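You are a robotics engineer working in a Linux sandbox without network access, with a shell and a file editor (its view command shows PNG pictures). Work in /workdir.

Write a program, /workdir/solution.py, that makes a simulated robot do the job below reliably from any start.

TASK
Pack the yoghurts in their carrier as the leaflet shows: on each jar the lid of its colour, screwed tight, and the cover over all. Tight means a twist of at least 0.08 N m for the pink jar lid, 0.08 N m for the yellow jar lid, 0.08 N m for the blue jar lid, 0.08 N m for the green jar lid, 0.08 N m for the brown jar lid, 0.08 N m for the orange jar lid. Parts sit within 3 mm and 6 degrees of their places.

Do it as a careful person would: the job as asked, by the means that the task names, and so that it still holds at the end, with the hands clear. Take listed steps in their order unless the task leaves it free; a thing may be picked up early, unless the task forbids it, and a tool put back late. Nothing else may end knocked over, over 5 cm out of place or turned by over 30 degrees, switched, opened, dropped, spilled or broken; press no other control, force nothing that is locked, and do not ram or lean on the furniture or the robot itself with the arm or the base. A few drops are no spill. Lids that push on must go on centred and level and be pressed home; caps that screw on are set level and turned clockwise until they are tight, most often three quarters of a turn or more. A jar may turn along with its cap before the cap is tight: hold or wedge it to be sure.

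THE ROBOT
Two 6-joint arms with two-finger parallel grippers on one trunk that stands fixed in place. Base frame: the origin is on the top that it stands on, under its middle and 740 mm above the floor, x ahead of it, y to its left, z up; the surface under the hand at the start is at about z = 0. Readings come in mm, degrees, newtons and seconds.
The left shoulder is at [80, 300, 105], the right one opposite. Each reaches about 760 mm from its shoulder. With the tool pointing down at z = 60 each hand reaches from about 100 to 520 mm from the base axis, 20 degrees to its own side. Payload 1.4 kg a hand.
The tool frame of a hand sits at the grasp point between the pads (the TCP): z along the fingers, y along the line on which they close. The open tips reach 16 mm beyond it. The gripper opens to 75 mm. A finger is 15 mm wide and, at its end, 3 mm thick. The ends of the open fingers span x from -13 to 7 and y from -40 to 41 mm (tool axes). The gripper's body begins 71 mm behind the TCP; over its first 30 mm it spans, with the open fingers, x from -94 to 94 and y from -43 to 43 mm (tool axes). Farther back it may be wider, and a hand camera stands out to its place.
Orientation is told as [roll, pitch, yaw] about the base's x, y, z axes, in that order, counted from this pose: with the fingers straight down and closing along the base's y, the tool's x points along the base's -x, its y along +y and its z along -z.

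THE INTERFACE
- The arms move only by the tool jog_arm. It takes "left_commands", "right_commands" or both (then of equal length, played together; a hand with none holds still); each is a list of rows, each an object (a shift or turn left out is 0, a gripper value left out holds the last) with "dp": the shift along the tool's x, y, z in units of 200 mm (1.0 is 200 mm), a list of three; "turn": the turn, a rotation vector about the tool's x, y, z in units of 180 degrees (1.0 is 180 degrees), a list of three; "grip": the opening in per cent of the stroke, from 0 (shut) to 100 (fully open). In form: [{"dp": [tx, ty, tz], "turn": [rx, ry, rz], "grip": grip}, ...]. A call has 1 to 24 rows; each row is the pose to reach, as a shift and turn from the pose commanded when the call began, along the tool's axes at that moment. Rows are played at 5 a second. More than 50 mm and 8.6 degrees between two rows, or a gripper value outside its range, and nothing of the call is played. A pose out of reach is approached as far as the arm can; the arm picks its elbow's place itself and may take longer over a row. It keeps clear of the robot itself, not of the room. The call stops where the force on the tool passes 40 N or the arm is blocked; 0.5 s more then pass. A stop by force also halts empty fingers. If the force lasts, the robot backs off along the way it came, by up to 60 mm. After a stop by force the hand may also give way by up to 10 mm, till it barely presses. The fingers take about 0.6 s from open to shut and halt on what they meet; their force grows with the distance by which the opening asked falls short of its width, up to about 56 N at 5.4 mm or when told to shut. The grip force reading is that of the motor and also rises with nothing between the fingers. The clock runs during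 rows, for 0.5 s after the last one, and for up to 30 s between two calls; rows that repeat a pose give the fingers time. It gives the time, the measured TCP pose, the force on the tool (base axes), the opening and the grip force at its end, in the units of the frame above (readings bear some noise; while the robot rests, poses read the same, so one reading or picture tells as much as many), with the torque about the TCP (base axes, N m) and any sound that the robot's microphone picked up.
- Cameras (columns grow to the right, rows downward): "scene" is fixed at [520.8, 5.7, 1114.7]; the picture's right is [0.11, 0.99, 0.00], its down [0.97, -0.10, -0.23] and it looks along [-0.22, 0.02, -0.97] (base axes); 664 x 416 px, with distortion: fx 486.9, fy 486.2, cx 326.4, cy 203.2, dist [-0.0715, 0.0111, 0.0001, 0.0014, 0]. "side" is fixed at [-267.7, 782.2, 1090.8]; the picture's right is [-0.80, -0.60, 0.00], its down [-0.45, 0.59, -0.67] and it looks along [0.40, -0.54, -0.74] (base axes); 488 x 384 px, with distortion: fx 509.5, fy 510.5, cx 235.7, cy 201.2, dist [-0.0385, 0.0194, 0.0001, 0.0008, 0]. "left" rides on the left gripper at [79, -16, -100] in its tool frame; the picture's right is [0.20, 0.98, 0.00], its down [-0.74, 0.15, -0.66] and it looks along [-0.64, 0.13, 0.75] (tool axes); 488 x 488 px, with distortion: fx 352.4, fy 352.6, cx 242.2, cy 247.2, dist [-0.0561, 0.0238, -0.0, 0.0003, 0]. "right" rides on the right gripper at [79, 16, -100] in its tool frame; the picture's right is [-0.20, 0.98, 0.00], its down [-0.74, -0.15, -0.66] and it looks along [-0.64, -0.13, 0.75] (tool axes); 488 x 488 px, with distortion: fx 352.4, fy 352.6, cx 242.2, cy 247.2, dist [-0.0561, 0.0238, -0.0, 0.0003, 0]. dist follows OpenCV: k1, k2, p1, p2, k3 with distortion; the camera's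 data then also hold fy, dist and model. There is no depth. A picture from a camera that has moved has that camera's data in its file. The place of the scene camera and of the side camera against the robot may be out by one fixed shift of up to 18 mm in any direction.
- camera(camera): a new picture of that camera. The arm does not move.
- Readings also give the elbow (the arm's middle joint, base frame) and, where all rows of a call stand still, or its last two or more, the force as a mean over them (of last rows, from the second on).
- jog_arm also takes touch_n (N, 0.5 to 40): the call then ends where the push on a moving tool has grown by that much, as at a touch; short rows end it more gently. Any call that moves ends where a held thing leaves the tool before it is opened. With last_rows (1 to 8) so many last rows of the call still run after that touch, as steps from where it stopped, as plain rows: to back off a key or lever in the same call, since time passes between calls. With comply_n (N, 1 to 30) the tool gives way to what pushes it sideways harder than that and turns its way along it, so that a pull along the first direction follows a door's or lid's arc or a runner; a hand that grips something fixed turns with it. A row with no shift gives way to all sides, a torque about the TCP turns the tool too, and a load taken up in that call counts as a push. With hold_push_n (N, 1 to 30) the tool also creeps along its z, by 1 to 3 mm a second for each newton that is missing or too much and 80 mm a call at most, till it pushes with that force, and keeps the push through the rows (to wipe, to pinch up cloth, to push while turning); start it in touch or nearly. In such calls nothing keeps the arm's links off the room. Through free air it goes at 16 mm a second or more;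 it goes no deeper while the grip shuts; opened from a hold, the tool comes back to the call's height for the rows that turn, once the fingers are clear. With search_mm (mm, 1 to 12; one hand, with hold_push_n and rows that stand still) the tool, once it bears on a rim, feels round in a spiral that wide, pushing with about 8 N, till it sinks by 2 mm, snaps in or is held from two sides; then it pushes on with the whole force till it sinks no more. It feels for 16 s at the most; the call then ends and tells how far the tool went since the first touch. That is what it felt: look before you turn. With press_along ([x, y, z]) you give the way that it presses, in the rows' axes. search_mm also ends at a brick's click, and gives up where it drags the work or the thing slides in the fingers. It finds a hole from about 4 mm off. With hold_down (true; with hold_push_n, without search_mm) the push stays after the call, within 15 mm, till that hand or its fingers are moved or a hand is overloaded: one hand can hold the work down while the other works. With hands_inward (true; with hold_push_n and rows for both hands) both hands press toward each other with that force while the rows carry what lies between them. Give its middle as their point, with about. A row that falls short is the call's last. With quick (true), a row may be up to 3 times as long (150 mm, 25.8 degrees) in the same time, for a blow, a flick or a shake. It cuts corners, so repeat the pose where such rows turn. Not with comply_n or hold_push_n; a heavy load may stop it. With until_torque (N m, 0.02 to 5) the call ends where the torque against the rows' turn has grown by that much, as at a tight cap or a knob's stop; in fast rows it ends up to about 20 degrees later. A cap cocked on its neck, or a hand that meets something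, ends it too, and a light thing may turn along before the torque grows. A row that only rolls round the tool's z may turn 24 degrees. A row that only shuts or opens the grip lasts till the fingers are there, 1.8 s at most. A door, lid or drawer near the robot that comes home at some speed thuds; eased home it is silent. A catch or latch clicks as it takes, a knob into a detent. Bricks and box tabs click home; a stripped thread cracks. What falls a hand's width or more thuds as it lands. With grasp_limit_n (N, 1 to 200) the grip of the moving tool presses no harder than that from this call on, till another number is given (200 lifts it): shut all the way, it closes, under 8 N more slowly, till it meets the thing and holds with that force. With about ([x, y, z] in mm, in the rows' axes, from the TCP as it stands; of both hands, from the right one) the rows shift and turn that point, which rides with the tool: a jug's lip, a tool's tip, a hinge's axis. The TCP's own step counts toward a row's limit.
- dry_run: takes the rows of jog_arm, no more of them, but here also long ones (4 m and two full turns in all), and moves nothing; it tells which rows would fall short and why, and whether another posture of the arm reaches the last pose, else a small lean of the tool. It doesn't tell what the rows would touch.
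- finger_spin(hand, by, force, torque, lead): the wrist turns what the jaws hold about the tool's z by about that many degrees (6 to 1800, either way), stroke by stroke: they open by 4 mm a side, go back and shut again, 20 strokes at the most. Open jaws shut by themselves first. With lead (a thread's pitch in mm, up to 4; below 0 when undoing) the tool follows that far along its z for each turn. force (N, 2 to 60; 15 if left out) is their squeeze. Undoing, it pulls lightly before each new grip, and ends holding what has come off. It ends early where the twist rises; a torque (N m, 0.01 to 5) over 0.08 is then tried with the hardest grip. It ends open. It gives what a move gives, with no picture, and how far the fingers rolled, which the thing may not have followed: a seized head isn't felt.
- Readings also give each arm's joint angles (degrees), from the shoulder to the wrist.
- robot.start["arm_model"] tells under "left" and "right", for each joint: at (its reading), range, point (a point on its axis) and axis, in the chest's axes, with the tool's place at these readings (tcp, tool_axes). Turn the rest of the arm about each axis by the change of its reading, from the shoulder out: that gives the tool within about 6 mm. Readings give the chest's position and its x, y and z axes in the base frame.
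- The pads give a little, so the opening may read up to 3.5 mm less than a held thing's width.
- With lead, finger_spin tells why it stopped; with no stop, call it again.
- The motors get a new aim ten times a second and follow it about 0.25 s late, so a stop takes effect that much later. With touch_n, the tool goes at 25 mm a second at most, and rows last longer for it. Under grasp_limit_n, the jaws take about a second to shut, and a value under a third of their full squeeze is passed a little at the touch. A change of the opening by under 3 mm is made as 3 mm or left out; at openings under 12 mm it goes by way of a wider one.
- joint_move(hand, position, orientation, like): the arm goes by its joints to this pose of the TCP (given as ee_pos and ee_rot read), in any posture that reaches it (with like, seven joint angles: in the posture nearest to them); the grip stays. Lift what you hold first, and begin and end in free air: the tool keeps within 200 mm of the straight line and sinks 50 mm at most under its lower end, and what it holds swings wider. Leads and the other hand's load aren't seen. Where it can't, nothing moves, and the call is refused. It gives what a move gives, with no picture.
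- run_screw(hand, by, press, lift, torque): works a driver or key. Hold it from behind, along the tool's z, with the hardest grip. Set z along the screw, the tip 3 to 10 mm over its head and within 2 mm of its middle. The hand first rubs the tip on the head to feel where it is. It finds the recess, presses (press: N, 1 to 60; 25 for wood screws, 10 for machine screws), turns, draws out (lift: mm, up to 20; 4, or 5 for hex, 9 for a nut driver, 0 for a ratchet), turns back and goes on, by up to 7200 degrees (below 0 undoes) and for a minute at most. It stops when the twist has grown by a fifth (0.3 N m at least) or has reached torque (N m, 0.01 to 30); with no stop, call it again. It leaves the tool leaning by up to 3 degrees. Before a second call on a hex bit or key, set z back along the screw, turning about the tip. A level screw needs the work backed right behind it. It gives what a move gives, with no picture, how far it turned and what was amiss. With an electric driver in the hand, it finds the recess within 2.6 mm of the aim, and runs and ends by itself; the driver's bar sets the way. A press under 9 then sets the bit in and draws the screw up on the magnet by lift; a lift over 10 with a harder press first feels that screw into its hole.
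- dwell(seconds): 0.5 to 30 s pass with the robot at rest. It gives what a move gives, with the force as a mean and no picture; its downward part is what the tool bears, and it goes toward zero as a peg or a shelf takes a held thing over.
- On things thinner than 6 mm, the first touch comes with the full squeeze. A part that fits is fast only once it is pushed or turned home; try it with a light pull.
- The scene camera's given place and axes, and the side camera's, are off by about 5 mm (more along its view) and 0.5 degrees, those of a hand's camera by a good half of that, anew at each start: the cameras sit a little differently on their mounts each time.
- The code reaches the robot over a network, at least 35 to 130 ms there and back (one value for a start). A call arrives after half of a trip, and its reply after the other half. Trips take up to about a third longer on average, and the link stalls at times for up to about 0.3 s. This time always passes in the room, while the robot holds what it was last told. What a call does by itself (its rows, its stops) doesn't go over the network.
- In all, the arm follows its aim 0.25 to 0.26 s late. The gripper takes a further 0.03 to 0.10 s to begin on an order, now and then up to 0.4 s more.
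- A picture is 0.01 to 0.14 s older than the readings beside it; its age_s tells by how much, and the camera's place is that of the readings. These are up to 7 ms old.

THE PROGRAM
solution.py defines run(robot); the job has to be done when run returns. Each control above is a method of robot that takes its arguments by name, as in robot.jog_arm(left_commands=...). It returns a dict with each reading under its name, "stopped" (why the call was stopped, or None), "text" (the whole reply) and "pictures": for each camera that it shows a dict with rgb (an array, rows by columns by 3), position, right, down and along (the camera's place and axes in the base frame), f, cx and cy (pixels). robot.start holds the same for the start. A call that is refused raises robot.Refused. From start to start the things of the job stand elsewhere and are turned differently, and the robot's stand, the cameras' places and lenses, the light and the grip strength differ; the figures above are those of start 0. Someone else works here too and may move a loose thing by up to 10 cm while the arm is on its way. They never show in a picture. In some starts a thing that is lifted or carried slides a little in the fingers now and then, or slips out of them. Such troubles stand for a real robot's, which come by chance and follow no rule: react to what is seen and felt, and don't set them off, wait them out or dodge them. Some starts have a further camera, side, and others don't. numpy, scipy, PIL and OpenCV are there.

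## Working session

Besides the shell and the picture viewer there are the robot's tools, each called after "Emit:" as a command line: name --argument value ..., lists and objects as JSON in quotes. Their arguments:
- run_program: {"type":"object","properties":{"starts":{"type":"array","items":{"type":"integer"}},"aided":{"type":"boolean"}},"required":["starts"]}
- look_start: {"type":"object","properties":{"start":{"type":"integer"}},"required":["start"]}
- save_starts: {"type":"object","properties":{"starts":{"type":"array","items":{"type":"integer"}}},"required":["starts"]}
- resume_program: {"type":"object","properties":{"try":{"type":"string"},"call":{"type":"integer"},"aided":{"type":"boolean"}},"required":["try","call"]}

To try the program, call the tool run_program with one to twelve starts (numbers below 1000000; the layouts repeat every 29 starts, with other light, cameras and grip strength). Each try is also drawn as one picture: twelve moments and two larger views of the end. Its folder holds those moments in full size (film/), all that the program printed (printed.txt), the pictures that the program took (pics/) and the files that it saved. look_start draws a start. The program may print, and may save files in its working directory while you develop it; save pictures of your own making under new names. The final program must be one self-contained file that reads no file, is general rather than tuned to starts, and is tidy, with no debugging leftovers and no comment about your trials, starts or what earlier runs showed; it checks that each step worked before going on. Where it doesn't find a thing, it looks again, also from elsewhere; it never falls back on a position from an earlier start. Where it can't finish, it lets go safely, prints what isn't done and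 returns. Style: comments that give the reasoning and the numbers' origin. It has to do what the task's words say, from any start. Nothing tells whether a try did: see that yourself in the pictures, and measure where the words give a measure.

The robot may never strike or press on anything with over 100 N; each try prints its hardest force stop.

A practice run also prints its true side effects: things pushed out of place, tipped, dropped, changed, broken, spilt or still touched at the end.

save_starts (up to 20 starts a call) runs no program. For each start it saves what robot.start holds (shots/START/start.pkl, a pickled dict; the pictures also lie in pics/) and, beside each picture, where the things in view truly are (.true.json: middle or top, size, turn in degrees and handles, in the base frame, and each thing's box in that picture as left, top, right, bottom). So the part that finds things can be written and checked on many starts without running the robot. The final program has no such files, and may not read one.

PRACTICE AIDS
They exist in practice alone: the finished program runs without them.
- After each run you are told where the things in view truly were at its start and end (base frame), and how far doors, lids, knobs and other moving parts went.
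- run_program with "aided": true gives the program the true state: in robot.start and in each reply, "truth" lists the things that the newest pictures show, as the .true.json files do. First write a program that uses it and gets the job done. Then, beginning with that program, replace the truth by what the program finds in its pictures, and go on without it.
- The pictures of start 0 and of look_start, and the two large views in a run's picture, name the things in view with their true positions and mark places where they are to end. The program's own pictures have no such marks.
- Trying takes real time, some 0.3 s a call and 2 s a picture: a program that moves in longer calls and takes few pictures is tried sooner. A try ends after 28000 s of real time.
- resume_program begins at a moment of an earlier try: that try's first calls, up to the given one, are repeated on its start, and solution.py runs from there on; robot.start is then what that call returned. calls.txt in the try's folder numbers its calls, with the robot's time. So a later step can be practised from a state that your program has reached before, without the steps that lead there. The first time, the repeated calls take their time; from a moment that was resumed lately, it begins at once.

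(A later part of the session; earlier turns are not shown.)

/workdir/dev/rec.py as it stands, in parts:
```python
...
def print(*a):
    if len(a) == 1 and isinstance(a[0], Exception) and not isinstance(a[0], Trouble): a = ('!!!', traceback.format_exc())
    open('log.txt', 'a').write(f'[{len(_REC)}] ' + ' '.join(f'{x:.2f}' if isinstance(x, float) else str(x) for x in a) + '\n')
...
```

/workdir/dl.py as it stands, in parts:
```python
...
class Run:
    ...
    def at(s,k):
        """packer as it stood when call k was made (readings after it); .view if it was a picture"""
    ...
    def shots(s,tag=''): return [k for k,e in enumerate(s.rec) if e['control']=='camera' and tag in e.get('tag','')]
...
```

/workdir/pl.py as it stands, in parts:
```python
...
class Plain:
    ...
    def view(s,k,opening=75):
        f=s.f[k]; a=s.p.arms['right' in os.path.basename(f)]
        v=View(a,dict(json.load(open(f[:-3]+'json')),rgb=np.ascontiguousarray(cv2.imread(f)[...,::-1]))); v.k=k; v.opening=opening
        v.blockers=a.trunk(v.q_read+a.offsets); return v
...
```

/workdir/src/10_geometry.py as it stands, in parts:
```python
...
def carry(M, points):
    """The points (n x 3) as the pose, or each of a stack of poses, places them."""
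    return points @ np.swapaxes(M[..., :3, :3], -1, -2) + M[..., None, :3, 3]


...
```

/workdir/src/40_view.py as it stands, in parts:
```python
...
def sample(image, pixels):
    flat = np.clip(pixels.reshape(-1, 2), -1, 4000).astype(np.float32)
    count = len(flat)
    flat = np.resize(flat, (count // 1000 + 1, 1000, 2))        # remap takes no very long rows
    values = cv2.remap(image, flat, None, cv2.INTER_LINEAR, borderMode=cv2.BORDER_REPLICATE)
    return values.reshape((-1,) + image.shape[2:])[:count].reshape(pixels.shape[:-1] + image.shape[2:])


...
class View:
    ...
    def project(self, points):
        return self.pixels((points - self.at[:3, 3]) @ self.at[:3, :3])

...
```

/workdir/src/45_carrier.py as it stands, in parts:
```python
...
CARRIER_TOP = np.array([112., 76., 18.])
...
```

View /workdir/m249.png

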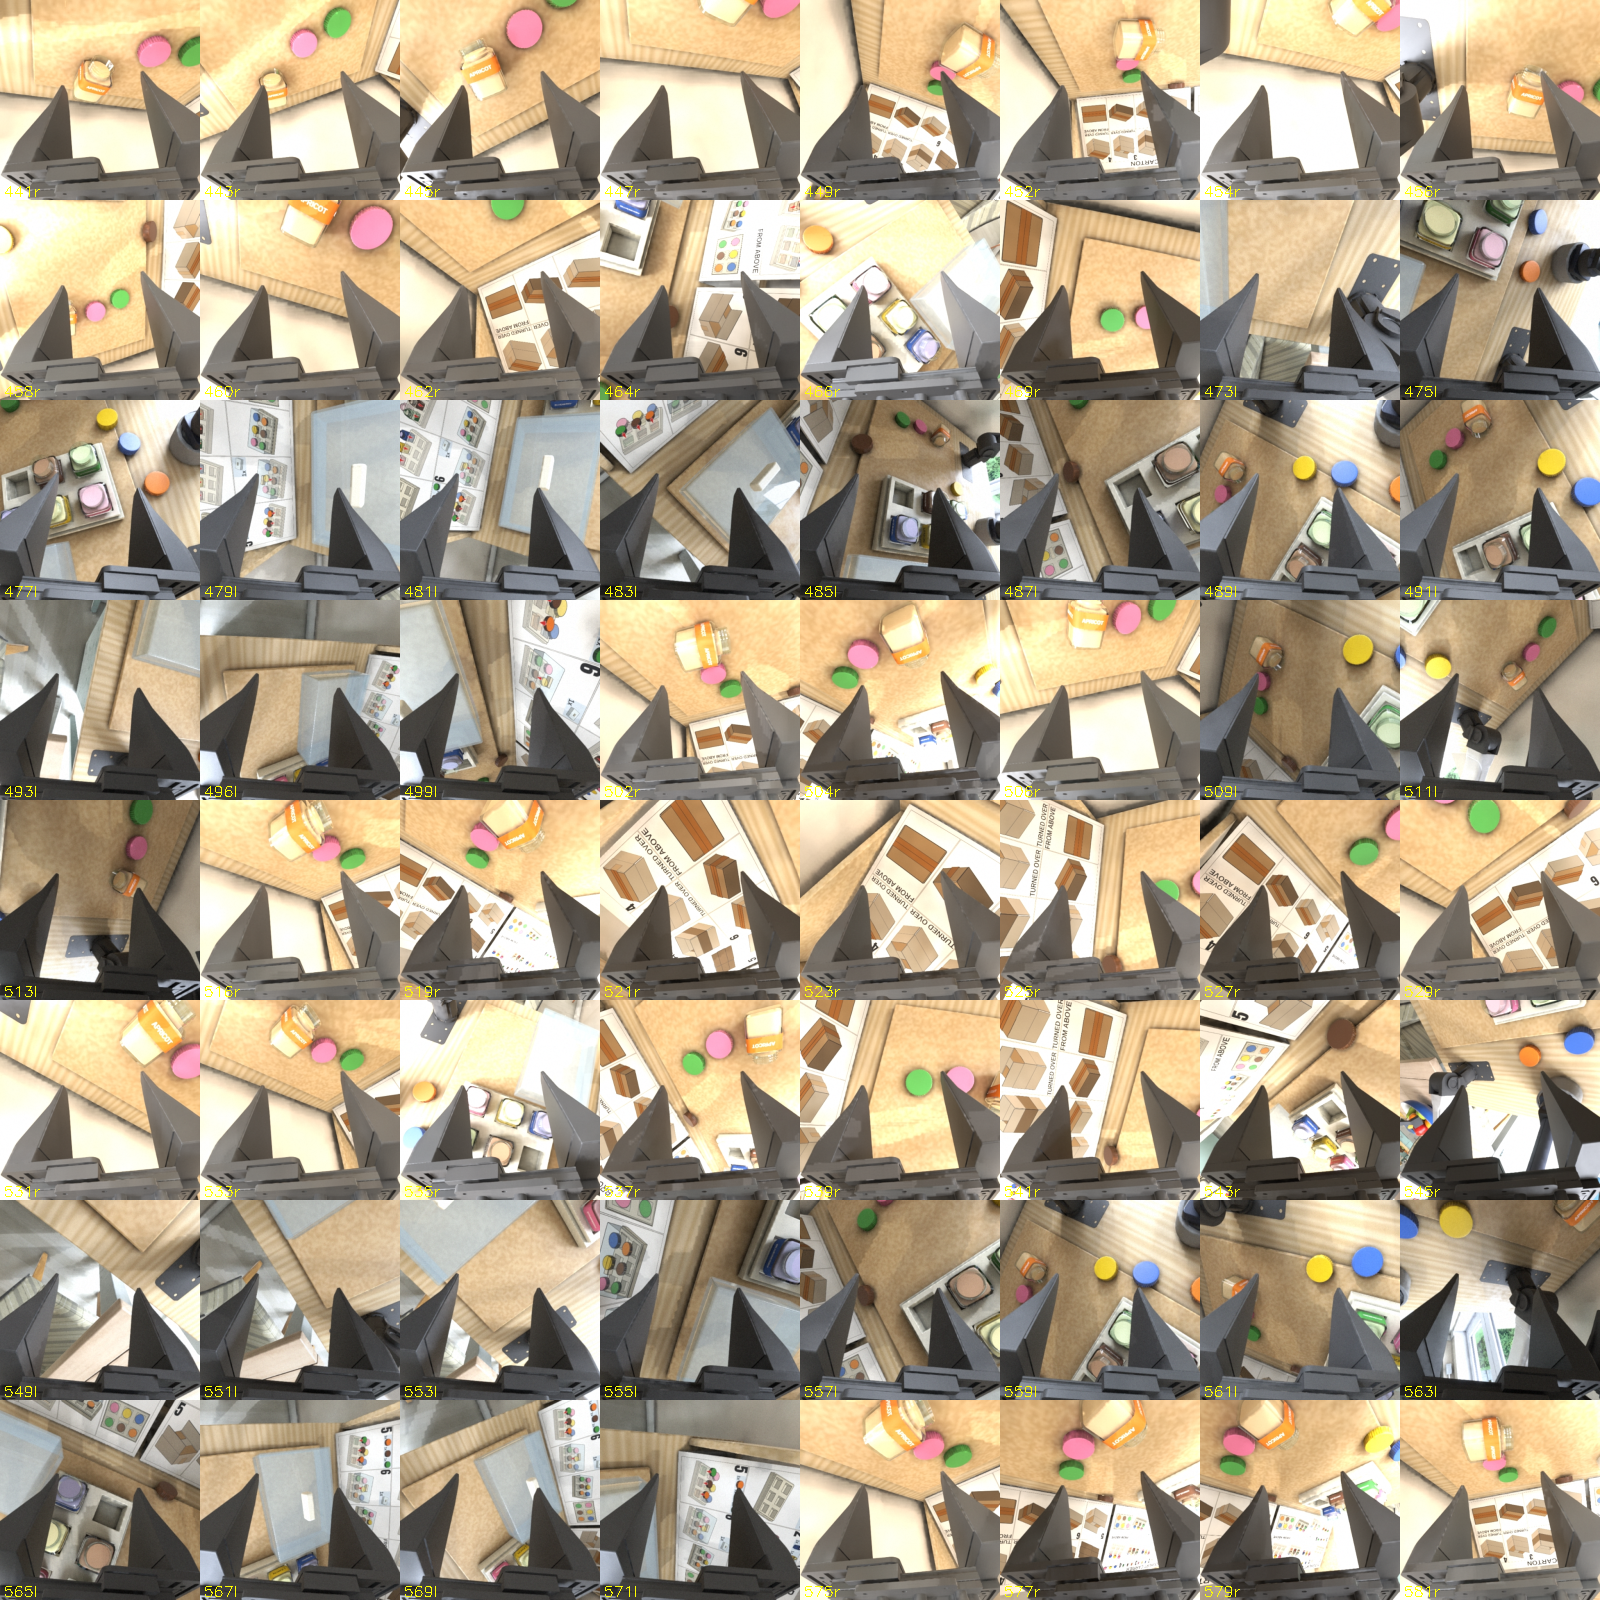

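View /workdir/m250.png

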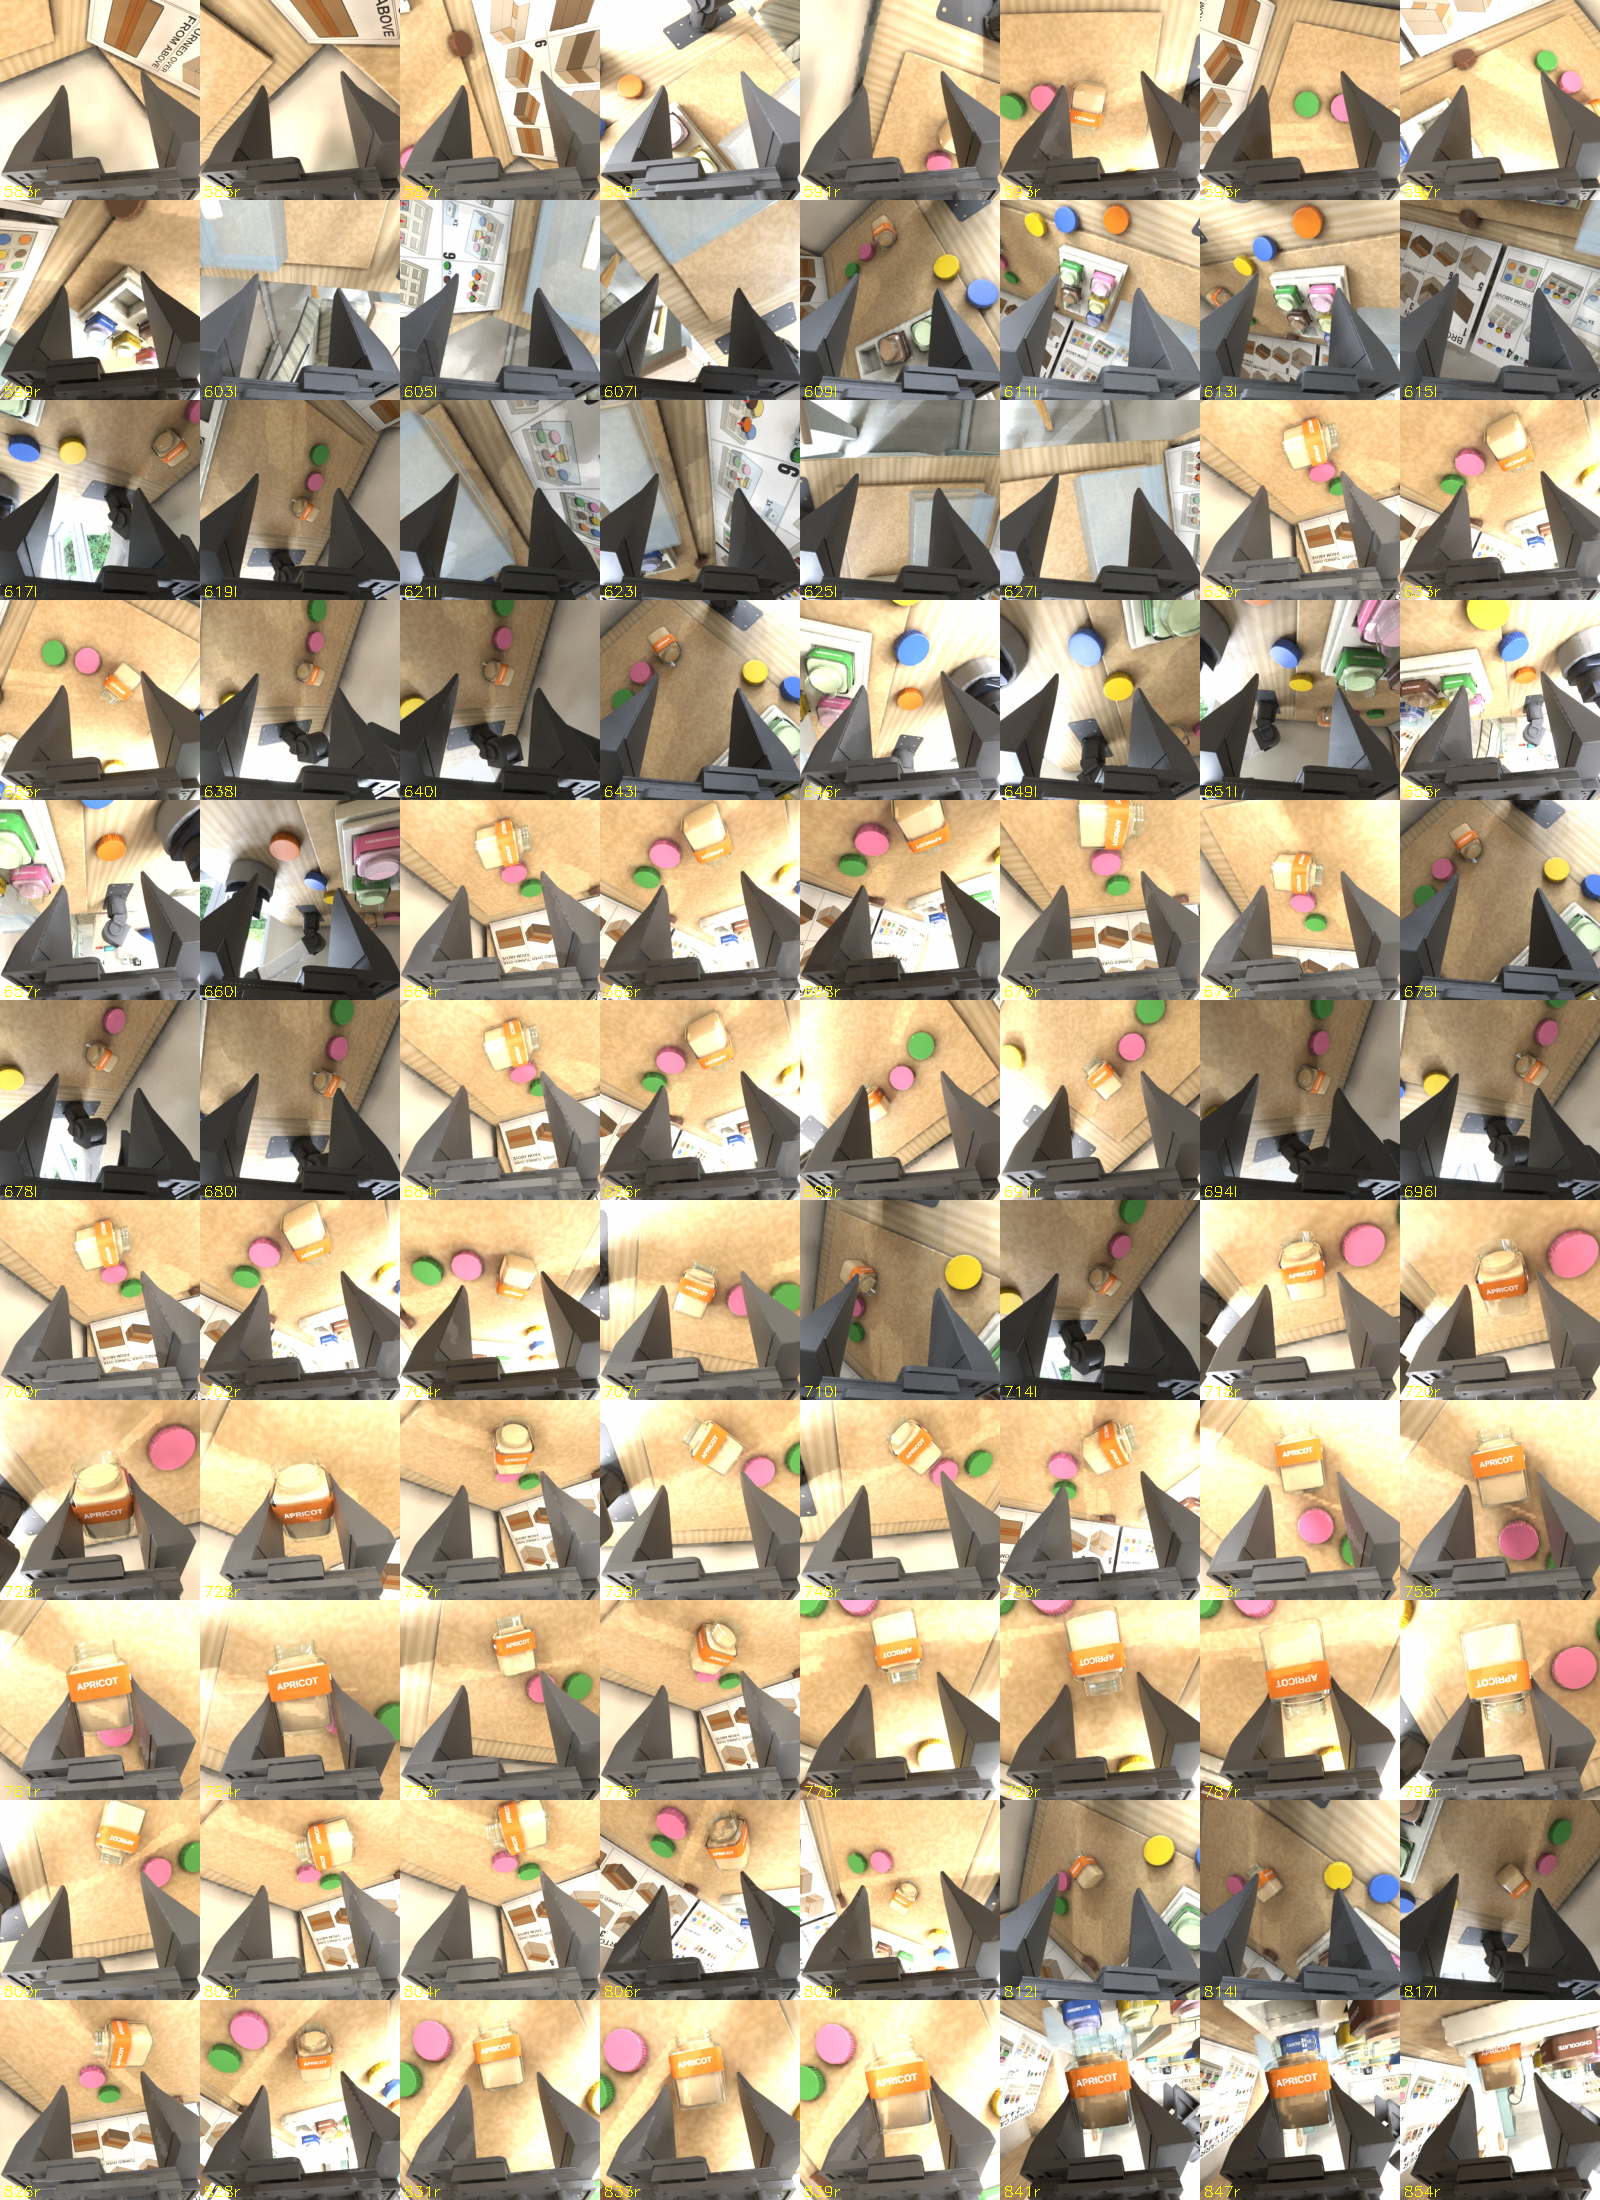

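```bash
cd /workdir; cat src/70_look.py | sed -n 1,400p | grep -n "def \|white" ; grep -n "white" src/*.py; ls -d runs/*/rec.pkl | wc -l; du -sh runs/024_start109/rec.pkl; cat dev/rec.py | head -80
```

```text
8:    def __init__(self, robot):
18:    def free_arms(self):
21:    def shoot(self, arm):
28:    def travel(self, arm, q, opening=None):
35:    def move(self, arm, q, opening=None):
44:    def park(self, arm):
48:    def viewpoints(self, arm, targets, distances):
56:    def in_sight(self, arm, q, points, ignore=()):
74:    def look_from(self, arm, q, cost):
85:    def wake(self):
92:    def note_carrier(self, view, search=True):
99:    def recalibrate(self, views=()):
106:    def find_carrier(self, arm):
114:    def calibrate_on_carrier(self):
136:    def sweep(self, cells, looks=1.6, earlier=()):
138:        def worth(arm, q):
170:    def table_cells(self):
src/30_arm.py:41:        self.white = np.zeros(3)                # the log of the colour in which that camera shows white
src/40_view.py:113:        """High on white things only, whatever the exposure: the log of the weakest colour."""
src/40_view.py:118:        """The logs of red and of blue over green: zero on white, and much the same in light and shade."""
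src/40_view.py:120:            logs = np.log(self.smooth + 4) - self.arm.white
src/45_carrier.py:43:        white = inside * ~((abs(wrap(u, 76)) < 25) & (abs(v - 40) < 25))
src/45_carrier.py:44:        area, bright, total, on_white, squares = (
src/45_carrier.py:46:            ((free, inside), (free, white), (flat, inside), (flat, white), (flat * flat, inside)))
src/45_carrier.py:49:        match = (on_white - total * bright / area) / np.sqrt(spread * np.maximum(bright - bright ** 2 / area, 1))
src/45_carrier.py:84:def white_of(sightings):
src/45_carrier.py:85:    """The log of the colour of the carrier's white top in these views."""
src/45_carrier.py:141:            arm.white = white_of([sighting for sighting in sightings if sighting[0].arm is arm])
src/55_table.py:38:    wood = cv2.erode(wood, np.ones((5, 5)))     # the leaflets' feet are such lines too, but white on one side
src/55_table.py:103:    """The cover is a clear blue box with a white bar on top."""
src/55_table.py:108:    """In front of the carrier, the step from wood to white could pass for the cover's edge. So there only what is
src/55_table.py:109:    bluer than white counts. The cover's rounded edges make it look a millimetre smaller all round."""
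70
82M	runs/024_start109/rec.pkl


# ---- practice hooks
import builtins, pickle, time, traceback, os, functools, resource
np.set_printoptions(precision=1, suppress=True, linewidth=220)
_REC, _T0, _P = [], time.time(), [None]
def print(*a):
    if len(a) == 1 and isinstance(a[0], Exception) and not isinstance(a[0], Trouble): a = ('!!!', traceback.format_exc())
    open('log.txt', 'a').write(f'[{len(_REC)}] ' + ' '.join(f'{x:.2f}' if isinstance(x, float) else str(x) for x in a) + '\n')
def _put(e):
    _REC.append(0)
    with open('rec.pkl', 'ab') as f: pickle.dump(e, f)
    if len(_REC) > _MAXCALLS or time.time() - _T0 > _MAXREAL: raise SystemExit('practice limit')
_MAXCALLS, _MAXREAL = 1300, 3300
def _state():
    p = _P[0]
    return dict(arms={a.name: dict(offsets=a.offsets, mount=a.mount, base=a.base, white=a.white, aim=a.aim, aim_known=a.aim_known, first_q=a.first_q, landmark=a.landmark, grip=a.grip, held=a.held and a.held.name) for a in p.arms},
                things={t.name: (t.at, t.seat, t.doubted, t.doubts) for t in p.room.things}, room=(p.room.board, p.room.right_edge, p.room.leaflets))
_call = Link.call
def _rec_call(self, control, **kw):
    t0 = time.time(); st = _state()
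    if time.process_time() > 900: raise SystemExit('practice cpu limit')
    try: reply = _call(self, control, **kw)
    except Trouble as e:
        _put(dict(control=control, kw=kw, refused=str(e), state=st)); raise
    d = {k: v for k, v in reply.items() if k not in ('pictures', 'arm_model')}
    pics = {c: dict(p, rgb=cv2.imencode('.png', p['rgb'])[1]) for c, p in (reply.get('pictures') or {}).items()}
    _put(dict(control=control, kw=kw, reply=d, pics=pics, real=time.time() - t0, tag=getattr(self, 'tag', ''), state=st))
    for t in reply.get('truth') or []: self.truth[t['name']] = t
    for l in reply.get('text', '').split('\n'):
        if any(w in l for w in ('leant', 'out of reach', 'sound', 'heard', 'thud', 'crack')): print('!!', l[:200])
    if reply.get('stopped') and 'until_torque' not in kw: print('!! stopped', reply['stopped'])
    return reply
Link.call = _rec_call
_init = Observer.__init__
def _rec_init(self, robot):
    _init(self, robot); _P[0] = self; self.link.tag = ''; self.link.truth = {t['name']: t for t in robot.start.get('truth') or []}
    _put(dict(control='start', kw={}, reply={k: v for k, v in robot.start.items() if k not in ('pictures', 'arm_model')},
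                     pics={c: dict(p, rgb=cv2.imencode('.png', p['rgb'])[1]) for c, p in (robot.start.get('pictures') or {}).items()}))
Observer.__init__ = _rec_init
def _dump(): pass
def _tn(t): return {'jar': f'{t.colour} yoghurt jar', 'lid': f'{t.colour} jar lid', 'cover': 'carrier cover', 'carrier': 'yoghurt carrier'}[t.kind]
def _err(t, at=None):
    at = t.at if at is None else at
    T = _P[0].link.truth.get(_tn(t))
    if at is None: return f'{t.name}: unknown'
    s = f'{t.name} {at[:3, 3].round()} tilt {tilt(at):.0f}'
    return s + (f" err {(at[:3, 3] - T['centre']).round()} truetilt {T['tilt']}" if T else '')
def _rel(t):
    T, C = (_P[0].link.truth.get(_tn(x)) for x in (t, _P[0].carrier))
    if not T or not C: return ''
    y = C['yaw'] + 180 * round((heading(_P[0].carrier.at) - C['yaw']) / 180)
    return f"true off seat {(np.array(T['centre']) - C['centre']) @ rot(2, y) - seat_of(t)[:3, 3]} yaw {wrap(T['yaw'] - C['yaw'], 90):.0f} tilt {T['tilt']}"
def _trace(cls, name, before=None, after=None):
    f = getattr(cls, name, None)
    if f is None: return
    @functools.wraps(f)
    def g(self, *a, **k):
        link = _P[0].link; old = getattr(link, 'tag', ''); link.tag = old + '/' + name
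        if before: print(name, before(self, *a, **k))
        try: r = f(self, *a, **k)
        finally: link.tag = old
        if after:
            s = after(self, r, *a, **k)
            if s: print(name, '->', s)
        return r
    setattr(cls, name, g)
def _pitch(t, grasp): return f'pitch {np.degrees(np.arctan2(grasp[2, 0], -grasp[2, 2])):.0f} h {grasp[2, 3]:.0f}'
_trace(Packer, 'survey', after=lambda s, r: '\n   ' + '\n   '.join(_err(t) + (' doubted' if t.doubted else '') for t in s.room.things))
_trace(Packer, 'pack', lambda s, t: f'==== {t.name} real {time.time() - _T0:.0f} cpu {time.process_time():.0f} mem {resource.getrusage(0).ru_maxrss // 1000}', lambda s, r, t: f'{t.done} {_rel(t)}')
_trace(Packer, 'find', lambda s, things, *a, **k: [t.name for t in things][:3])
_trace(Packer, 'locate', after=lambda s, r, t, *a, **k: f'{len(r)} views ' + _err(t))
_trace(Packer, 'take', lambda s, arm, t, g, v: f'{arm.name} {_pitch(t, g)} askew {t.askew(inv(g)):.0f}', lambda s, r, arm, t, g, v: f'w {arm.width} {_pitch(t, inv(arm.grip))} grip {arm.grip[:3, 3]} ' + _err(t, arm.tool @ arm.grip))
_trace(Packer, 'set_down', lambda s, arm, at: f'{at[:3, 3]} tilt {tilt(at):.0f}')
_trace(Packer, 'look_at_work', after=lambda s, r, arm: f'off seat {(inv(s.seat(arm.held)) @ arm.tool @ arm.grip)[:3, 3]} tilt {tilt(inv(s.seat(arm.held)) @ arm.tool @ arm.grip):.1f} yaw {wrap(heading(inv(s.seat(arm.held)) @ arm.tool @ arm.grip), 90):.1f} grip {arm.grip[:3, 3]} {_pitch(0, inv(arm.grip))} | {_rel(arm.held)}')
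_trace(Packer, 'track_held', after=lambda s, r, v: '' if r else 'not seen')
_trace(Packer, 'make_room', lambda s, t, k: t.name)
for _n in ('line_up', 'approach', 'seat_jar', 'seat_lid', 'seat_cover', 'tighten', 'swing_back', 'regrip_lid', 'calibrate_on_carrier', 'review', 'back_off', 'fetch', 'watch_cover'): _trace(Packer, _n)
_hd = lambda s, arm: (lambda o: f'at {o[:3, 3]} tilt {tilt(o):.1f} yaw {wrap(heading(o), 90):.1f} F {arm.reading("ft_force")}')(inv(s.seat(arm.held)) @ arm.tool @ arm.grip)
_trace(Packer, 'sink', after=lambda s, r, arm, *a: _hd(s, arm))
```

```bash
cd /workdir; cat src/70_look.py; cat src/55_table.py
```

```text
# ---------------------------------------------------------------- moving about and looking

class Observer:
    """Moves the arms through free air and keeps the room up to date with what their cameras see."""

    def __init__(self, robot):
        self.link, self.room = Link(robot), Room()
        self.arms = self.room.arms = [Arm(self.link, 'left'), Arm(self.link, 'right')]
        self.carrier, self.cover = Thing('carrier'), Thing('cover')
        self.jars = {colour: Thing('jar', colour) for colour in POCKETS}
        self.lids = {colour: Thing('lid', colour) for colour in POCKETS}
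        self.room.things = [self.carrier, self.cover, *self.jars.values(), *self.lids.values()]
        self.lens = {}                          # for each arm a view that stands for any taken with open fingers
        self.sightings, self.watched_from = [], []

    def free_arms(self):
        return [arm for arm in self.arms if not arm.held]

    def shoot(self, arm):
        picture = self.link.call('camera', camera=arm.name)['pictures'][arm.name]
        others = [prism for other in self.arms if other is not arm for prism in other.prisms(other.q)]
        view = View(arm, picture, arm.trunk(arm.q) + others)
        self.notice(view)
        return view

    def travel(self, arm, q, opening=None):
        """Takes an arm to these joint angles, after the other one has made way."""
        for other in self.arms:
            if other is not arm:
                self.park(other)
        self.move(arm, q, opening)

    def move(self, arm, q, opening=None):
        if np.isnan(q).any():
            raise Trouble(f'a pose is out of the {arm.name} arm\'s reach')
        path = route(self.room, arm, arm.clamp(q), max(arm.width, opening or 0))
        if path is None:
            raise Trouble(f'the {arm.name} arm has no free way')
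        arm.follow(path[1:], 30. if arm.held else 40., opening)
        arm.find_aim()

    def park(self, arm):
        if not arm.parked and not arm.has_cover:
            self.move(arm, PARKED)

    def viewpoints(self, arm, targets, distances):
        """Joint angles from which the arm can safely look at one of the targets, with a cost for each."""
        q = arm.solve(np.concatenate([sweet_poses(arm, target, distances) for target in targets]))
        q = q[arm.slack(q) > 1]
        q = q[altitude(arm, q) > SAFE_HEIGHT]
        gap = self.room.clearance(arm, q, FULL_OPENING)
        return q[gap > 14], (crowding(gap, AMPLE) + .3 * crowding(arm.slack(q), 8))[gap > 14]

    def in_sight(self, arm, q, points, ignore=()):
        """For each row of joint angles and each point: whether it would show, and the way from it to the camera."""
        lens = self.lens[arm]
        tool, shoulder, elbow = skeleton(arm.base, q)[:3]
        camera = tool @ lens.eye
        roomy = lens.cached('roomy', lambda: cv2.erode(lens.free, np.ones((21, 21))))
        shows = sample(roomy, lens.pixels(carry(inv(camera), points))) > .5
        way = camera[:, None, :3, 3] - points
        row, point = np.nonzero(shows)
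        steps = np.minimum([20, 40, 65, 95, 130, 170, 220, 280], norm(way[row, point])[:, None])
        probes = points[point, None] + unit(way[row, point])[:, None] * steps[..., None]
        offset, upper = probes - shoulder[row, None], unit(elbow - shoulder)[row, None]
        along = np.clip((offset * upper).sum(-1, keepdims=True), 0, UPPER_ARM)
        balls = np.concatenate([probes, np.zeros(probes.shape[:-1] + (1,))], -1)
        clear = gaps(balls, self.room.obstacles(arm, ignore) + arm.pedestal()) > 6
        shows[row, point] = (clear & (norm(offset - along * upper) > 55)).all(1)
        return shows, way

    def look_from(self, arm, q, cost):
        """A view from the cheapest of these joint angles that the arm can get to."""
        for k in np.argsort(cost)[:4]:
            try:
                self.travel(arm, q[k], FULL_OPENING)
            except Trouble as trouble:
                print(trouble)
                continue
            return self.shoot(arm)
        return None

    def wake(self):
        """The hands start just over the things, so they first rise."""
        for arm in self.arms:
            self.lens[arm] = self.shoot(arm)
            arm.follow([arm.q + [0, -14, 0, 0, 0, 0]], opening=FULL_OPENING)
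            arm.find_aim()

    def note_carrier(self, view, search=True):
        at = see_carrier(view, self.carrier.at, search=search) if view else None
        if at is not None:
            self.sightings.append((view, inv(view.at) @ at))
            self.carrier.at = at
        return at is not None

    def recalibrate(self, views=()):
        self.carrier.at = calibrate(self.arms, self.sightings)
        for arm in self.arms:
            arm.landmark = self.carrier.at
        for view in (*self.lens.values(), *views):
            view.update()

    def find_carrier(self, arm):
        for x, y in (360, 30), (470, 60), (340, -130), (340, 190), (240, 20), (480, -150), (480, 220):
            q, cost = self.viewpoints(arm, [(x, y, 48)], (320, 380))
            slant = angle_between(arm.forward(q)[:, :3, 3] - (x, y, 48), UP)
            if self.note_carrier(self.look_from(arm, q, cost + (slant / 25) ** 2 + (norm(q - arm.q) / 150) ** 2)):
                return True
        return False

    def calibrate_on_carrier(self):
        """Views of the carrier with the wrist turned every way tell the joints' offsets from the camera's."""
        views = []
        for arm in self.arms:
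            if self.carrier.at is None and not self.find_carrier(arm):
                continue
            for lean, roll, distance, slant in ((0, 0, 300, 36), (0, 85, 230, 24), (35, 30, 220, 45),
                                                (0, 0, 220, 60), (-35, -30, 220, 45), (0, -85, 230, 24)):
                top = carry(self.carrier.at, CARRIER_TOP * UP[None])
                q, cost = self.viewpoints(arm, top, (200, 230, 260, 300, 360))
                way = (arm.forward(q) @ told_eye(arm.side))[:, :3, 3] - top
                cost += (((q[:, 4] - lean) / 14) ** 2 + ((q[:, 5] - roll) / 30) ** 2 +
                         ((norm(way) - distance) / 60) ** 2 + ((angle_between(way, UP) - slant) / 20) ** 2)
                views.append(self.look_from(arm, q, cost))
                if not self.note_carrier(views[-1]):
                    self.find_carrier(arm)
        if len(self.sightings) < 4:
            raise Trouble('the carrier was not found')
        views = [view for view in views if view]
        self.recalibrate(views)
        return views

    def sweep(self, cells, looks=1.6, earlier=()):
        """Takes a few views in which each of the cells shows about so many times, and yields them one by one."""
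        def worth(arm, q):
            shows, way = self.in_sight(arm, q, cells)
            slant = np.interp(angle_between(way, UP), (10, 28, 48, 68), (.4, 1, 1, 0))      # bands show from the side
            return shows * np.minimum(1, 340 / norm(way)) ** 2 * slant

        need = np.full(len(cells), looks)
        for view in earlier:
            need -= .5 * worth(view.arm, (view.q_read + view.arm.offsets)[None])[0]
        random, pool = np.random.default_rng(len(self.sightings) + int(self.link.readings['time'])), []
        for arm in self.free_arms():
            own = cells[norm((cells - arm.base)[:, :2]) < 620]
            if len(own):
                targets = own[random.permutation(len(own))[:40]]
                q, cost = self.viewpoints(arm, targets, (220, 290, 350, 410))
                picked = random.permutation(len(q))[:900]
                pool += zip([arm] * len(picked), q[picked], 1 / (1 + .3 * cost[picked]), worth(arm, q[picked]))
        chosen = []
        while pool and len(chosen) < 20:
            need = np.maximum(need, 0)
            gains = [share * (np.minimum(seen, need) * need).sum() for _, _, share, seen in pool]
            if max(gains) < min(2.5, .1 * len(cells)):
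                break
            chosen.append(pool.pop(int(np.argmax(gains))))
            need -= chosen[-1][3]
        for arm in sorted(self.arms, key=lambda a: -abs(a.q - PARKED).max()):
            todo = [q for owner, q, _, _ in chosen if owner is arm]
            while todo:
                q = todo.pop(int(np.argmin([norm(q - arm.q) for q in todo])))
                view = self.look_from(arm, q[None], [0])
                if view:
                    yield view

    def table_cells(self):
        x, y = combinations(np.arange(90, 601, 42.5), np.arange(-420, 461, 40))
        return np.c_[x, y, np.full(len(x), 25.)]


# ---------------------------------------------------------------- seeing the table, the board and the cover

class Mosaic:
    """A level grid over the table, on which all views are laid over each other."""

    def __init__(self, z, cell):
        self.corner, self.cell = np.array([60., -600.]), cell
        x, y = np.meshgrid(np.arange(60, 720, cell), np.arange(-600, 600, cell), indexing='ij')
        self.points = np.stack([x, y, np.full_like(x, z)], -1)

    def layers(self, views, image):
        """For each view its image on the grid, NaN where it shows nothing."""
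        layers = []
        for view in views:
            pixels = view.project(self.points)
            shows = (sample(view.free, pixels) > .9) & (norm(self.points - view.at[:3, 3]) < 560)
            layers.append(np.where(shows, sample(image(view), pixels), np.nan))
        return np.array(layers, np.float32)

    def read(self, values, points):
        return sample(values, (points[..., 1::-1] - self.corner[::-1]) / self.cell)


def quantile(layers, share):
    """The quantile of the layers that show each cell."""
    count = np.isfinite(layers).sum(0)
    return np.take_along_axis(np.sort(layers, 0), (np.maximum(count - 1, 0) * share + .5).astype(int)[None], 0)[0]


def see_board(views):
    """Cork and table have one colour, but the board's rim is a line on which all views agree, and the table's grain
    runs from side to side while the cork has none."""
    mosaic = Mosaic(2 * BOARD_HALF[2], 2.5)
    layers = mosaic.layers(views, lambda view: view.lightness)
    wood = (quantile(mosaic.layers(views, lambda view: view.blueness), .5) < -.1).astype(np.uint8)
    wood = cv2.erode(wood, np.ones((5, 5)))     # the leaflets' feet are such lines too, but white on one side
    slopes = [wood * np.nan_to_num(np.minimum(abs(quantile(np.gradient(layers, axis=k), .5)), .15)) for k in (1, 2)]
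    across, along = (cv2.blur(np.minimum(slope, .06) ** 2, (9, 3)) for slope in slopes)
    grain = wood * ((across - along) / (across + along + 1e-4) - .4)
    offsets, fits = np.arange(-160, 161), []
    for yaw in np.arange(-10, 10.1, .5):
        frame, score, middle = shift(370, 0, BOARD_HALF[2]) @ turn(2, yaw), 0, np.zeros(3)
        for k, weight in (0, .1), (1, .05):
            points = np.zeros((2, len(offsets), 100, 3))
            points[..., k] = (offsets + [[-BOARD_HALF[k]], [BOARD_HALF[k]]])[..., None]
            points[..., 1 - k] = np.linspace(-.9, .9, 100) * BOARD_HALF[1 - k]
            rims, grains = (mosaic.read(image, carry(frame, points)).mean(2) for image in (slopes[k], grain))
            fit = np.sqrt(rims).sum(0)          # both rims must show
            fit += weight * sum(np.sign(d) * np.roll(grains[0] - grains[1], d) for d in (-18, -8, 8, 18))
            score, middle[k] = score + fit.max(), offsets[fit.argmax()]
        fits.append((score, frame @ shift(*middle)))
    return max(fits, key=lambda fit: fit[0])[1]


def see_leaflets(views, board):
    """The feet of the two leaflets: lines beyond the board at which the wood ends."""
    mosaic = Mosaic(0, 2.5)
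    blueness = np.clip(quantile(mosaic.layers(views, lambda view: view.blueness), .3), -.35, -.1)
    gone, yaw = combinations(np.arange(0, 170, 2), np.arange(-6, 7))
    line, feet = np.outer(np.linspace(-190, 190, 60), (0, 1, 0)), []
    for side in -220, 220:
        frames = shift(board[0, 3] + BOARD_HALF[0] + gone, board[1, 3] + side) @ turn(2, yaw)
        steps = sum(np.sign(d) * mosaic.read(blueness, carry(frames, line + (d, 0, 0))) for d in (-15, -4, 4, 15))
        feet.append(frames[np.argmax(np.nan_to_num(steps).mean(1))])
    return feet


def see_right_edge(views):
    """The robot is bolted square to the table. At both side edges the wood ends, in a line on which all views agree.
    The colour alone would not do, as the wall looks like wood where it lies in a warm shadow."""
    mosaic = Mosaic(0, 2.5)
    blueness = np.clip(quantile(mosaic.layers(views, lambda view: view.blueness), .3), -.35, 0)
    slope = np.minimum(abs(quantile(np.gradient(mosaic.layers(views, lambda view: view.lightness), axis=2), .5)), .15)
    edges, score = np.arange(-540., -380, 2), 0
    for across, outward in (0, -1), (TABLE_WIDTH, 1):
        lines = carry(shift(y=edges + across), np.outer(np.linspace(80, 560, 80), (1, 0, 0)))
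        steps = sum(np.sign(d) * mosaic.read(blueness, lines + (0, d * outward, 0)) for d in (-15, -4, 4, 15))
        score += (np.nan_to_num(steps) + 4 * np.nan_to_num(mosaic.read(slope, lines))).mean(1)
    return edges[np.argmax(score)]


def box_silhouette(box, at, view, spacing):
    """Points on the edges of a box that bound it in the view, their directions, and the way to its middle."""
    camera, parts = carry(inv(at @ box.at), view.at[None, :3, 3])[0], []
    for axis, first, second in itertools.product(range(3), (-1, 1), (-1, 1)):
        i, j = (axis + 1) % 3, (axis + 2) % 3
        if (first * camera[i] > box.half[i]) != (second * camera[j] > box.half[j]):
            points = np.zeros((max(int(2 * box.half[axis] / spacing), 2), 3))
            points[:, axis] = np.linspace(3 - box.half[axis], box.half[axis] - 3, len(points))
            points[:, i], points[:, j] = first * box.half[i], second * box.half[j]
            parts.append((carry(box.at, points), np.tile(np.eye(3)[axis], (len(points), 1)), -unit(points)))
    return map(np.concatenate, zip(*parts))


def bar_edges(at, view, weight):
    creamy = view.cached('creamy', lambda: view.lightness - 2 * view.blueness)
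    return Edges(*box_silhouette(COVER_BAR, at, view, 4), creamy, .06, weight)


def cover_outline(at, view):
    """The cover is a clear blue box with a white bar on top."""
    return [Edges(*box_silhouette(COVER_BODY, at, view, 7), view.blueness, .03), bar_edges(at, view, .7)]


def hovering_outline(carrier):
    """In front of the carrier, the step from wood to white could pass for the cover's edge. So there only what is
    bluer than white counts. The cover's rounded edges make it look a millimetre smaller all round."""
    def outline(at, view):
        points, along, inward = box_silhouette(Prism(COVER_BODY.at, COVER_BODY.half - (1, 1, .2)), at, view, 7)
        over = hidden(view, view.on_level(view.project(carry(at, points)), 0), [Prism(carrier, CARRIER_HALF + 7)])
        bluer = view.cached('bluer', lambda: np.clip(view.blueness, -.05, .15))
        return [Edges(points[over], along[over], inward[over], bluer, .02, .5),
                Edges(points[~over], along[~over], inward[~over], view.blueness, .03), bar_edges(at, view, 1.3)]
    return outline


def level_prior(degrees):
    return lambda poses: np.degrees(poses[:, :2, 2]) / degrees


def fit_cover(guess, views, reaches=(10, 7, 4, 2.5, 1.5), prisms=()):
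    """The share of the cover's outline that is there, and its pose."""
    at, support = snap(guess, views, cover_outline, reaches, level_prior(1.5), prisms)
    on_steps, seen = support.sum(0)
    return on_steps / (seen + 15), at


def see_cover(views, room, carrier):
    """At the level of its top the cover is bluish in every view, and what lies round it is not."""
    mosaic = Mosaic(78, 5.)
    blue = (np.clip(quantile(mosaic.layers(views, lambda view: view.blueness), .25), -.3, 0) + .15) / .15
    blue[Prism(carrier, CARRIER_HALF + (0, 0, 60)).distance(mosaic.points) < 0] = -.5
    below = mosaic.points.reshape(-1, 3) * (1, 1, 0)
    blue[Prism(room.board, BOARD_HALF + (40, 30, 20)).distance(below).reshape(blue.shape) > 0] = 0      # floor, wall
    blue = np.nan_to_num(blue)
    grid = np.stack(np.meshgrid(*[np.arange(-34, 35) * mosaic.cell] * 2, indexing='ij'), -1)
    guesses = []
    for yaw in range(-180, 0, 4):
        outside = (abs(grid @ rot(2, yaw)[:2, :2]) - COVER_HALF[:2]).max(-1)
        match = cv2.filter2D(blue, -1, np.select([outside < -25, outside < 0, outside < 20], [.4, 1, -1.], 0),
                             borderType=cv2.BORDER_CONSTANT)
        guesses.append((match.max(), yaw, below[match.argmax()]))
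    fits, tried = [], []
    for _, yaw, middle in sorted(guesses, key=lambda guess: -guess[0]):
        if len(tried) < 8 and all(abs(wrap(yaw - other, 180)) > 10 for other in tried):
            tried.append(yaw)
            guess = shift(*middle[:2], 2 * BOARD_HALF[2] + COVER_HALF[2]) @ turn(2, yaw)
            shown = [sample(view.free, view.project(carry(guess, TOP_RIM[0]))).mean() * sharpness(view, middle)
                     for view in views]
            fits.append(fit_cover(guess, [views[k] for k in np.argsort(shown)[-5:]], (16, 10, 7, 4, 2.5, 1.5)))
    return max(fits, key=lambda fit: fit[0])
```

```bash
cd /workdir; cat > x14.py <<'E'
from pl import *
# white references: top strip, whole carrier unclipped, fingers
G=np.array([(x,y,CARRIER_TOP[2]) for x in range(-104,105,8) for y in range(-68,69,8)])
S=np.array([(x, 0, CARRIER_TOP[2]) for x in range(-100, 101, 10)])
def lr(c): c=c+4.; return np.median(np.log(c/c[:,1:2]),0)[::2] if len(c) else np.full(2,np.nan)
def do(name,views,at):
    for side in 'left','right':
        vs=[v for v in views if v.arm.name==side]
        def cols(P):
            return np.concatenate([sample(v.rgb,px)[sample(v.free,px)>.9] for v in vs for px in [v.project(carry(at,P))]])
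        s,g=cols(S),cols(G); un=g[g.max(1)<245]
        f=np.concatenate([v.rgb[400:480:6,20:470:6].reshape(-1,3) for v in vs])
        print(name,side[0],np.median(s,0),lr(s),'unclipped',f'{len(un)/len(g):.2f}',lr(un)-lr(s),'fingers',np.median(f,0),lr(f)-lr(s))
for d in sorted(glob.glob('runs/026_*')):
    r=Plain(os.path.basename(d)); do(d[-3:],[r.view(k) for k in r.ks[2:15]],r.p.carrier.at)
for d in sorted(glob.glob('runs/024_*')):
    r=Run(d); ks=r.shots('calibrate'); p=r.at(ks[-1]+2); do(d[-3:],[r.view(k,p) for k in ks],p.carrier.at)
E
python3 x14.py
```

```text
290 l [223.  218.  204.5] [ 0.02 -0.07] unclipped 0.96 [ 0.01 -0.02] fingers [69. 66. 64.] [0.01 0.03]
290 r [245.5 239.  226. ] [ 0.01 -0.05] unclipped 0.73 [ 0.01 -0.03] fingers [68. 65. 64.] [0.02 0.03]
291 l [154. 148. 137.] [ 0.04 -0.07] unclipped 1.00 [ 0.   -0.01] fingers [47. 44. 42.] [0.02 0.04]
291 r [196.5 196.  190.5] [ 0.01 -0.03] unclipped 0.99 [ 0.   -0.01] fingers [54. 54. 56.] [-0.01  0.06]
296 l [158.  152.5 138.5] [ 0.03 -0.1 ] unclipped 1.00 [ 0.01 -0.02] fingers [43. 42. 41.] [0.01 0.07]
296 r [239.  235.5 221. ] [ 0.01 -0.06] unclipped 0.81 [ 0.02 -0.03] fingers [59. 60. 60.] [0.   0.06]
297 l [195.  181.5 167.5] [ 0.07 -0.08] unclipped 1.00 [ 0.   -0.01] fingers [61. 57. 56.] [-0.    0.06]
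297 r [189. 192. 186.] [-0.02 -0.03] unclipped 1.00 [ 0.01 -0.01] fingers [50. 52. 54.] [-0.    0.06]
299 l [155.  141.  121.5] [ 0.08 -0.15] unclipped 1.00 [ 0.   -0.01] fingers [45. 41. 37.] [0.01 0.06]
299 r [127. 254. 254.] [-0.68  0.  ] unclipped 0.42 [-0.09  0.26] fingers [ 30.  72. 102.] [-0.14  0.33]
305 l [176. 143. 117.] [ 0.21 -0.19] unclipped 1.00 [ 0.   -0.01] fingers [48. 37. 31.] [0.03 0.04]
305 r [209. 208. 192.] [ 0.01 -0.08] unclipped 1.00 [ 0.   -0.01] fingers [51. 49. 46.] [0.01 0.02]
307 l [156. 157. 149.] [-0.01 -0.05] unclipped 1.00 [ 0.01 -0.  ] fingers [44. 43. 41.] [0.01 0.03]
307 r [194. 196. 184.] [-0.01 -0.06] unclipped 1.00 [-0.   -0.01] fingers [50. 51. 50.] [0.01 0.04]
313 l [250. 250. 239.] [ 0.   -0.04] unclipped 0.69 [ 0.01 -0.04] fingers [67. 65. 62.] [0.02 0.01]
313 r [255. 255. 255.] [0. 0.] unclipped 0.47 [ 0.04 -0.11] fingers [89. 87. 84.] [ 0.03 -0.03]
315 l [182. 170. 154.] [ 0.07 -0.1 ] unclipped 1.00 [ 0.   -0.01] fingers [56. 52. 49.] [0.01 0.06]
315 r [211. 213. 204.] [-0.   -0.05] unclipped 0.99 [ 0.   -0.01] fingers [54. 54. 54.] [0.   0.05]
317 l [175. 175. 166.] [ 0.   -0.05] unclipped 1.00 [ 0.01 -0.01] fingers [48. 48. 48.] [0.   0.05]
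317 r [220. 209. 195.] [ 0.05 -0.07] unclipped 1.00 [ 0.01 -0.02] fingers [54. 49. 47.] [0.04 0.02]
100 l [206. 208. 198.] [-0.01 -0.05] unclipped 1.00 [ 0. -0.] fingers [59. 59. 60.] [0.01 0.05]
100 r [235.  234.5 219. ] [ 0.   -0.06] unclipped 0.82 [ 0.   -0.01] fingers [65. 65. 64.] [0.01 0.04]
101 l [182. 175. 153.] [ 0.04 -0.13] unclipped 1.00 [ 0.01 -0.02] fingers [54. 52. 48.] [0.   0.06]
101 r [241.5 242.  220.5] [ 0.   -0.09] unclipped 0.78 [ 0.   -0.02] fingers [63. 64. 61.] [0.   0.04]
106 l [178.  175.  165.5] [ 0.02 -0.06] unclipped 1.00 [ 0.   -0.01] fingers [48. 47. 47.] [-0.    0.06]
106 r [179. 181. 170.] [-0.01 -0.06] unclipped 1.00 [ 0.   -0.01] fingers [44. 43. 42.] [0.01 0.04]
109 l [125. 122. 114.] [ 0.02 -0.05] unclipped 1.00 [ 0.   -0.01] fingers [39. 38. 38.] [-0.    0.06]
109 r [208.5 198.  186. ] [ 0.05 -0.06] unclipped 0.92 [ 0.   -0.01] fingers [56. 54. 54.] [0.   0.04]
115 l [160. 158. 148.] [ 0.02 -0.06] unclipped 1.00 [ 0.   -0.01] fingers [50. 50. 52.] [-0.02  0.1 ]
115 r [194.  198.  193.5] [-0.02 -0.03] unclipped 1.00 [-0. -0.] fingers [57. 59. 61.] [-0.    0.06]
t89 l [193.  188.5 180. ] [ 0.02 -0.04] unclipped 1.00 [ 0.01 -0.02] fingers [59. 58. 58.] [-0.    0.06]
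t89 r [208. 208. 201.] [ 0.   -0.04] unclipped 0.99 [ 0.   -0.01] fingers [61. 61. 61.] [-0.    0.04]
t90 l [214. 213. 199.] [ 0.   -0.07] unclipped 1.00 [-0.   -0.01] fingers [66. 66. 66.] [-0.    0.07]
t90 r [238. 237. 229.] [ 0.   -0.03] unclipped 0.81 [ 0.   -0.02] fingers [63. 63. 65.] [-0.    0.04]
t91 l [217. 208. 191.] [ 0.04 -0.07] unclipped 1.00 [ 0.   -0.01] fingers [65. 63. 62.] [0.   0.06]
t91 r [229. 225. 211.] [ 0.02 -0.06] unclipped 0.99 [ 0.   -0.01] fingers [64. 61. 59.] [0.02 0.01]
t92 l [199. 198. 187.] [ 0.   -0.06] unclipped 1.00 [ 0.   -0.01] fingers [64. 63. 62.] [0.01 0.04]
t92 r [218. 225. 226.] [-0.03  0.  ] unclipped 0.94 [-0.   -0.01] fingers [60. 62. 65.] [0.01 0.03]
t98 l [184. 178. 164.] [ 0.03 -0.08] unclipped 1.00 [ 0.   -0.01] fingers [49. 48. 47.] [0.01 0.06]
t98 r [175. 175. 166.] [ 0.   -0.05] unclipped 1.00 [ 0.   -0.01] fingers [42. 42. 41.] [0.01 0.04]
```

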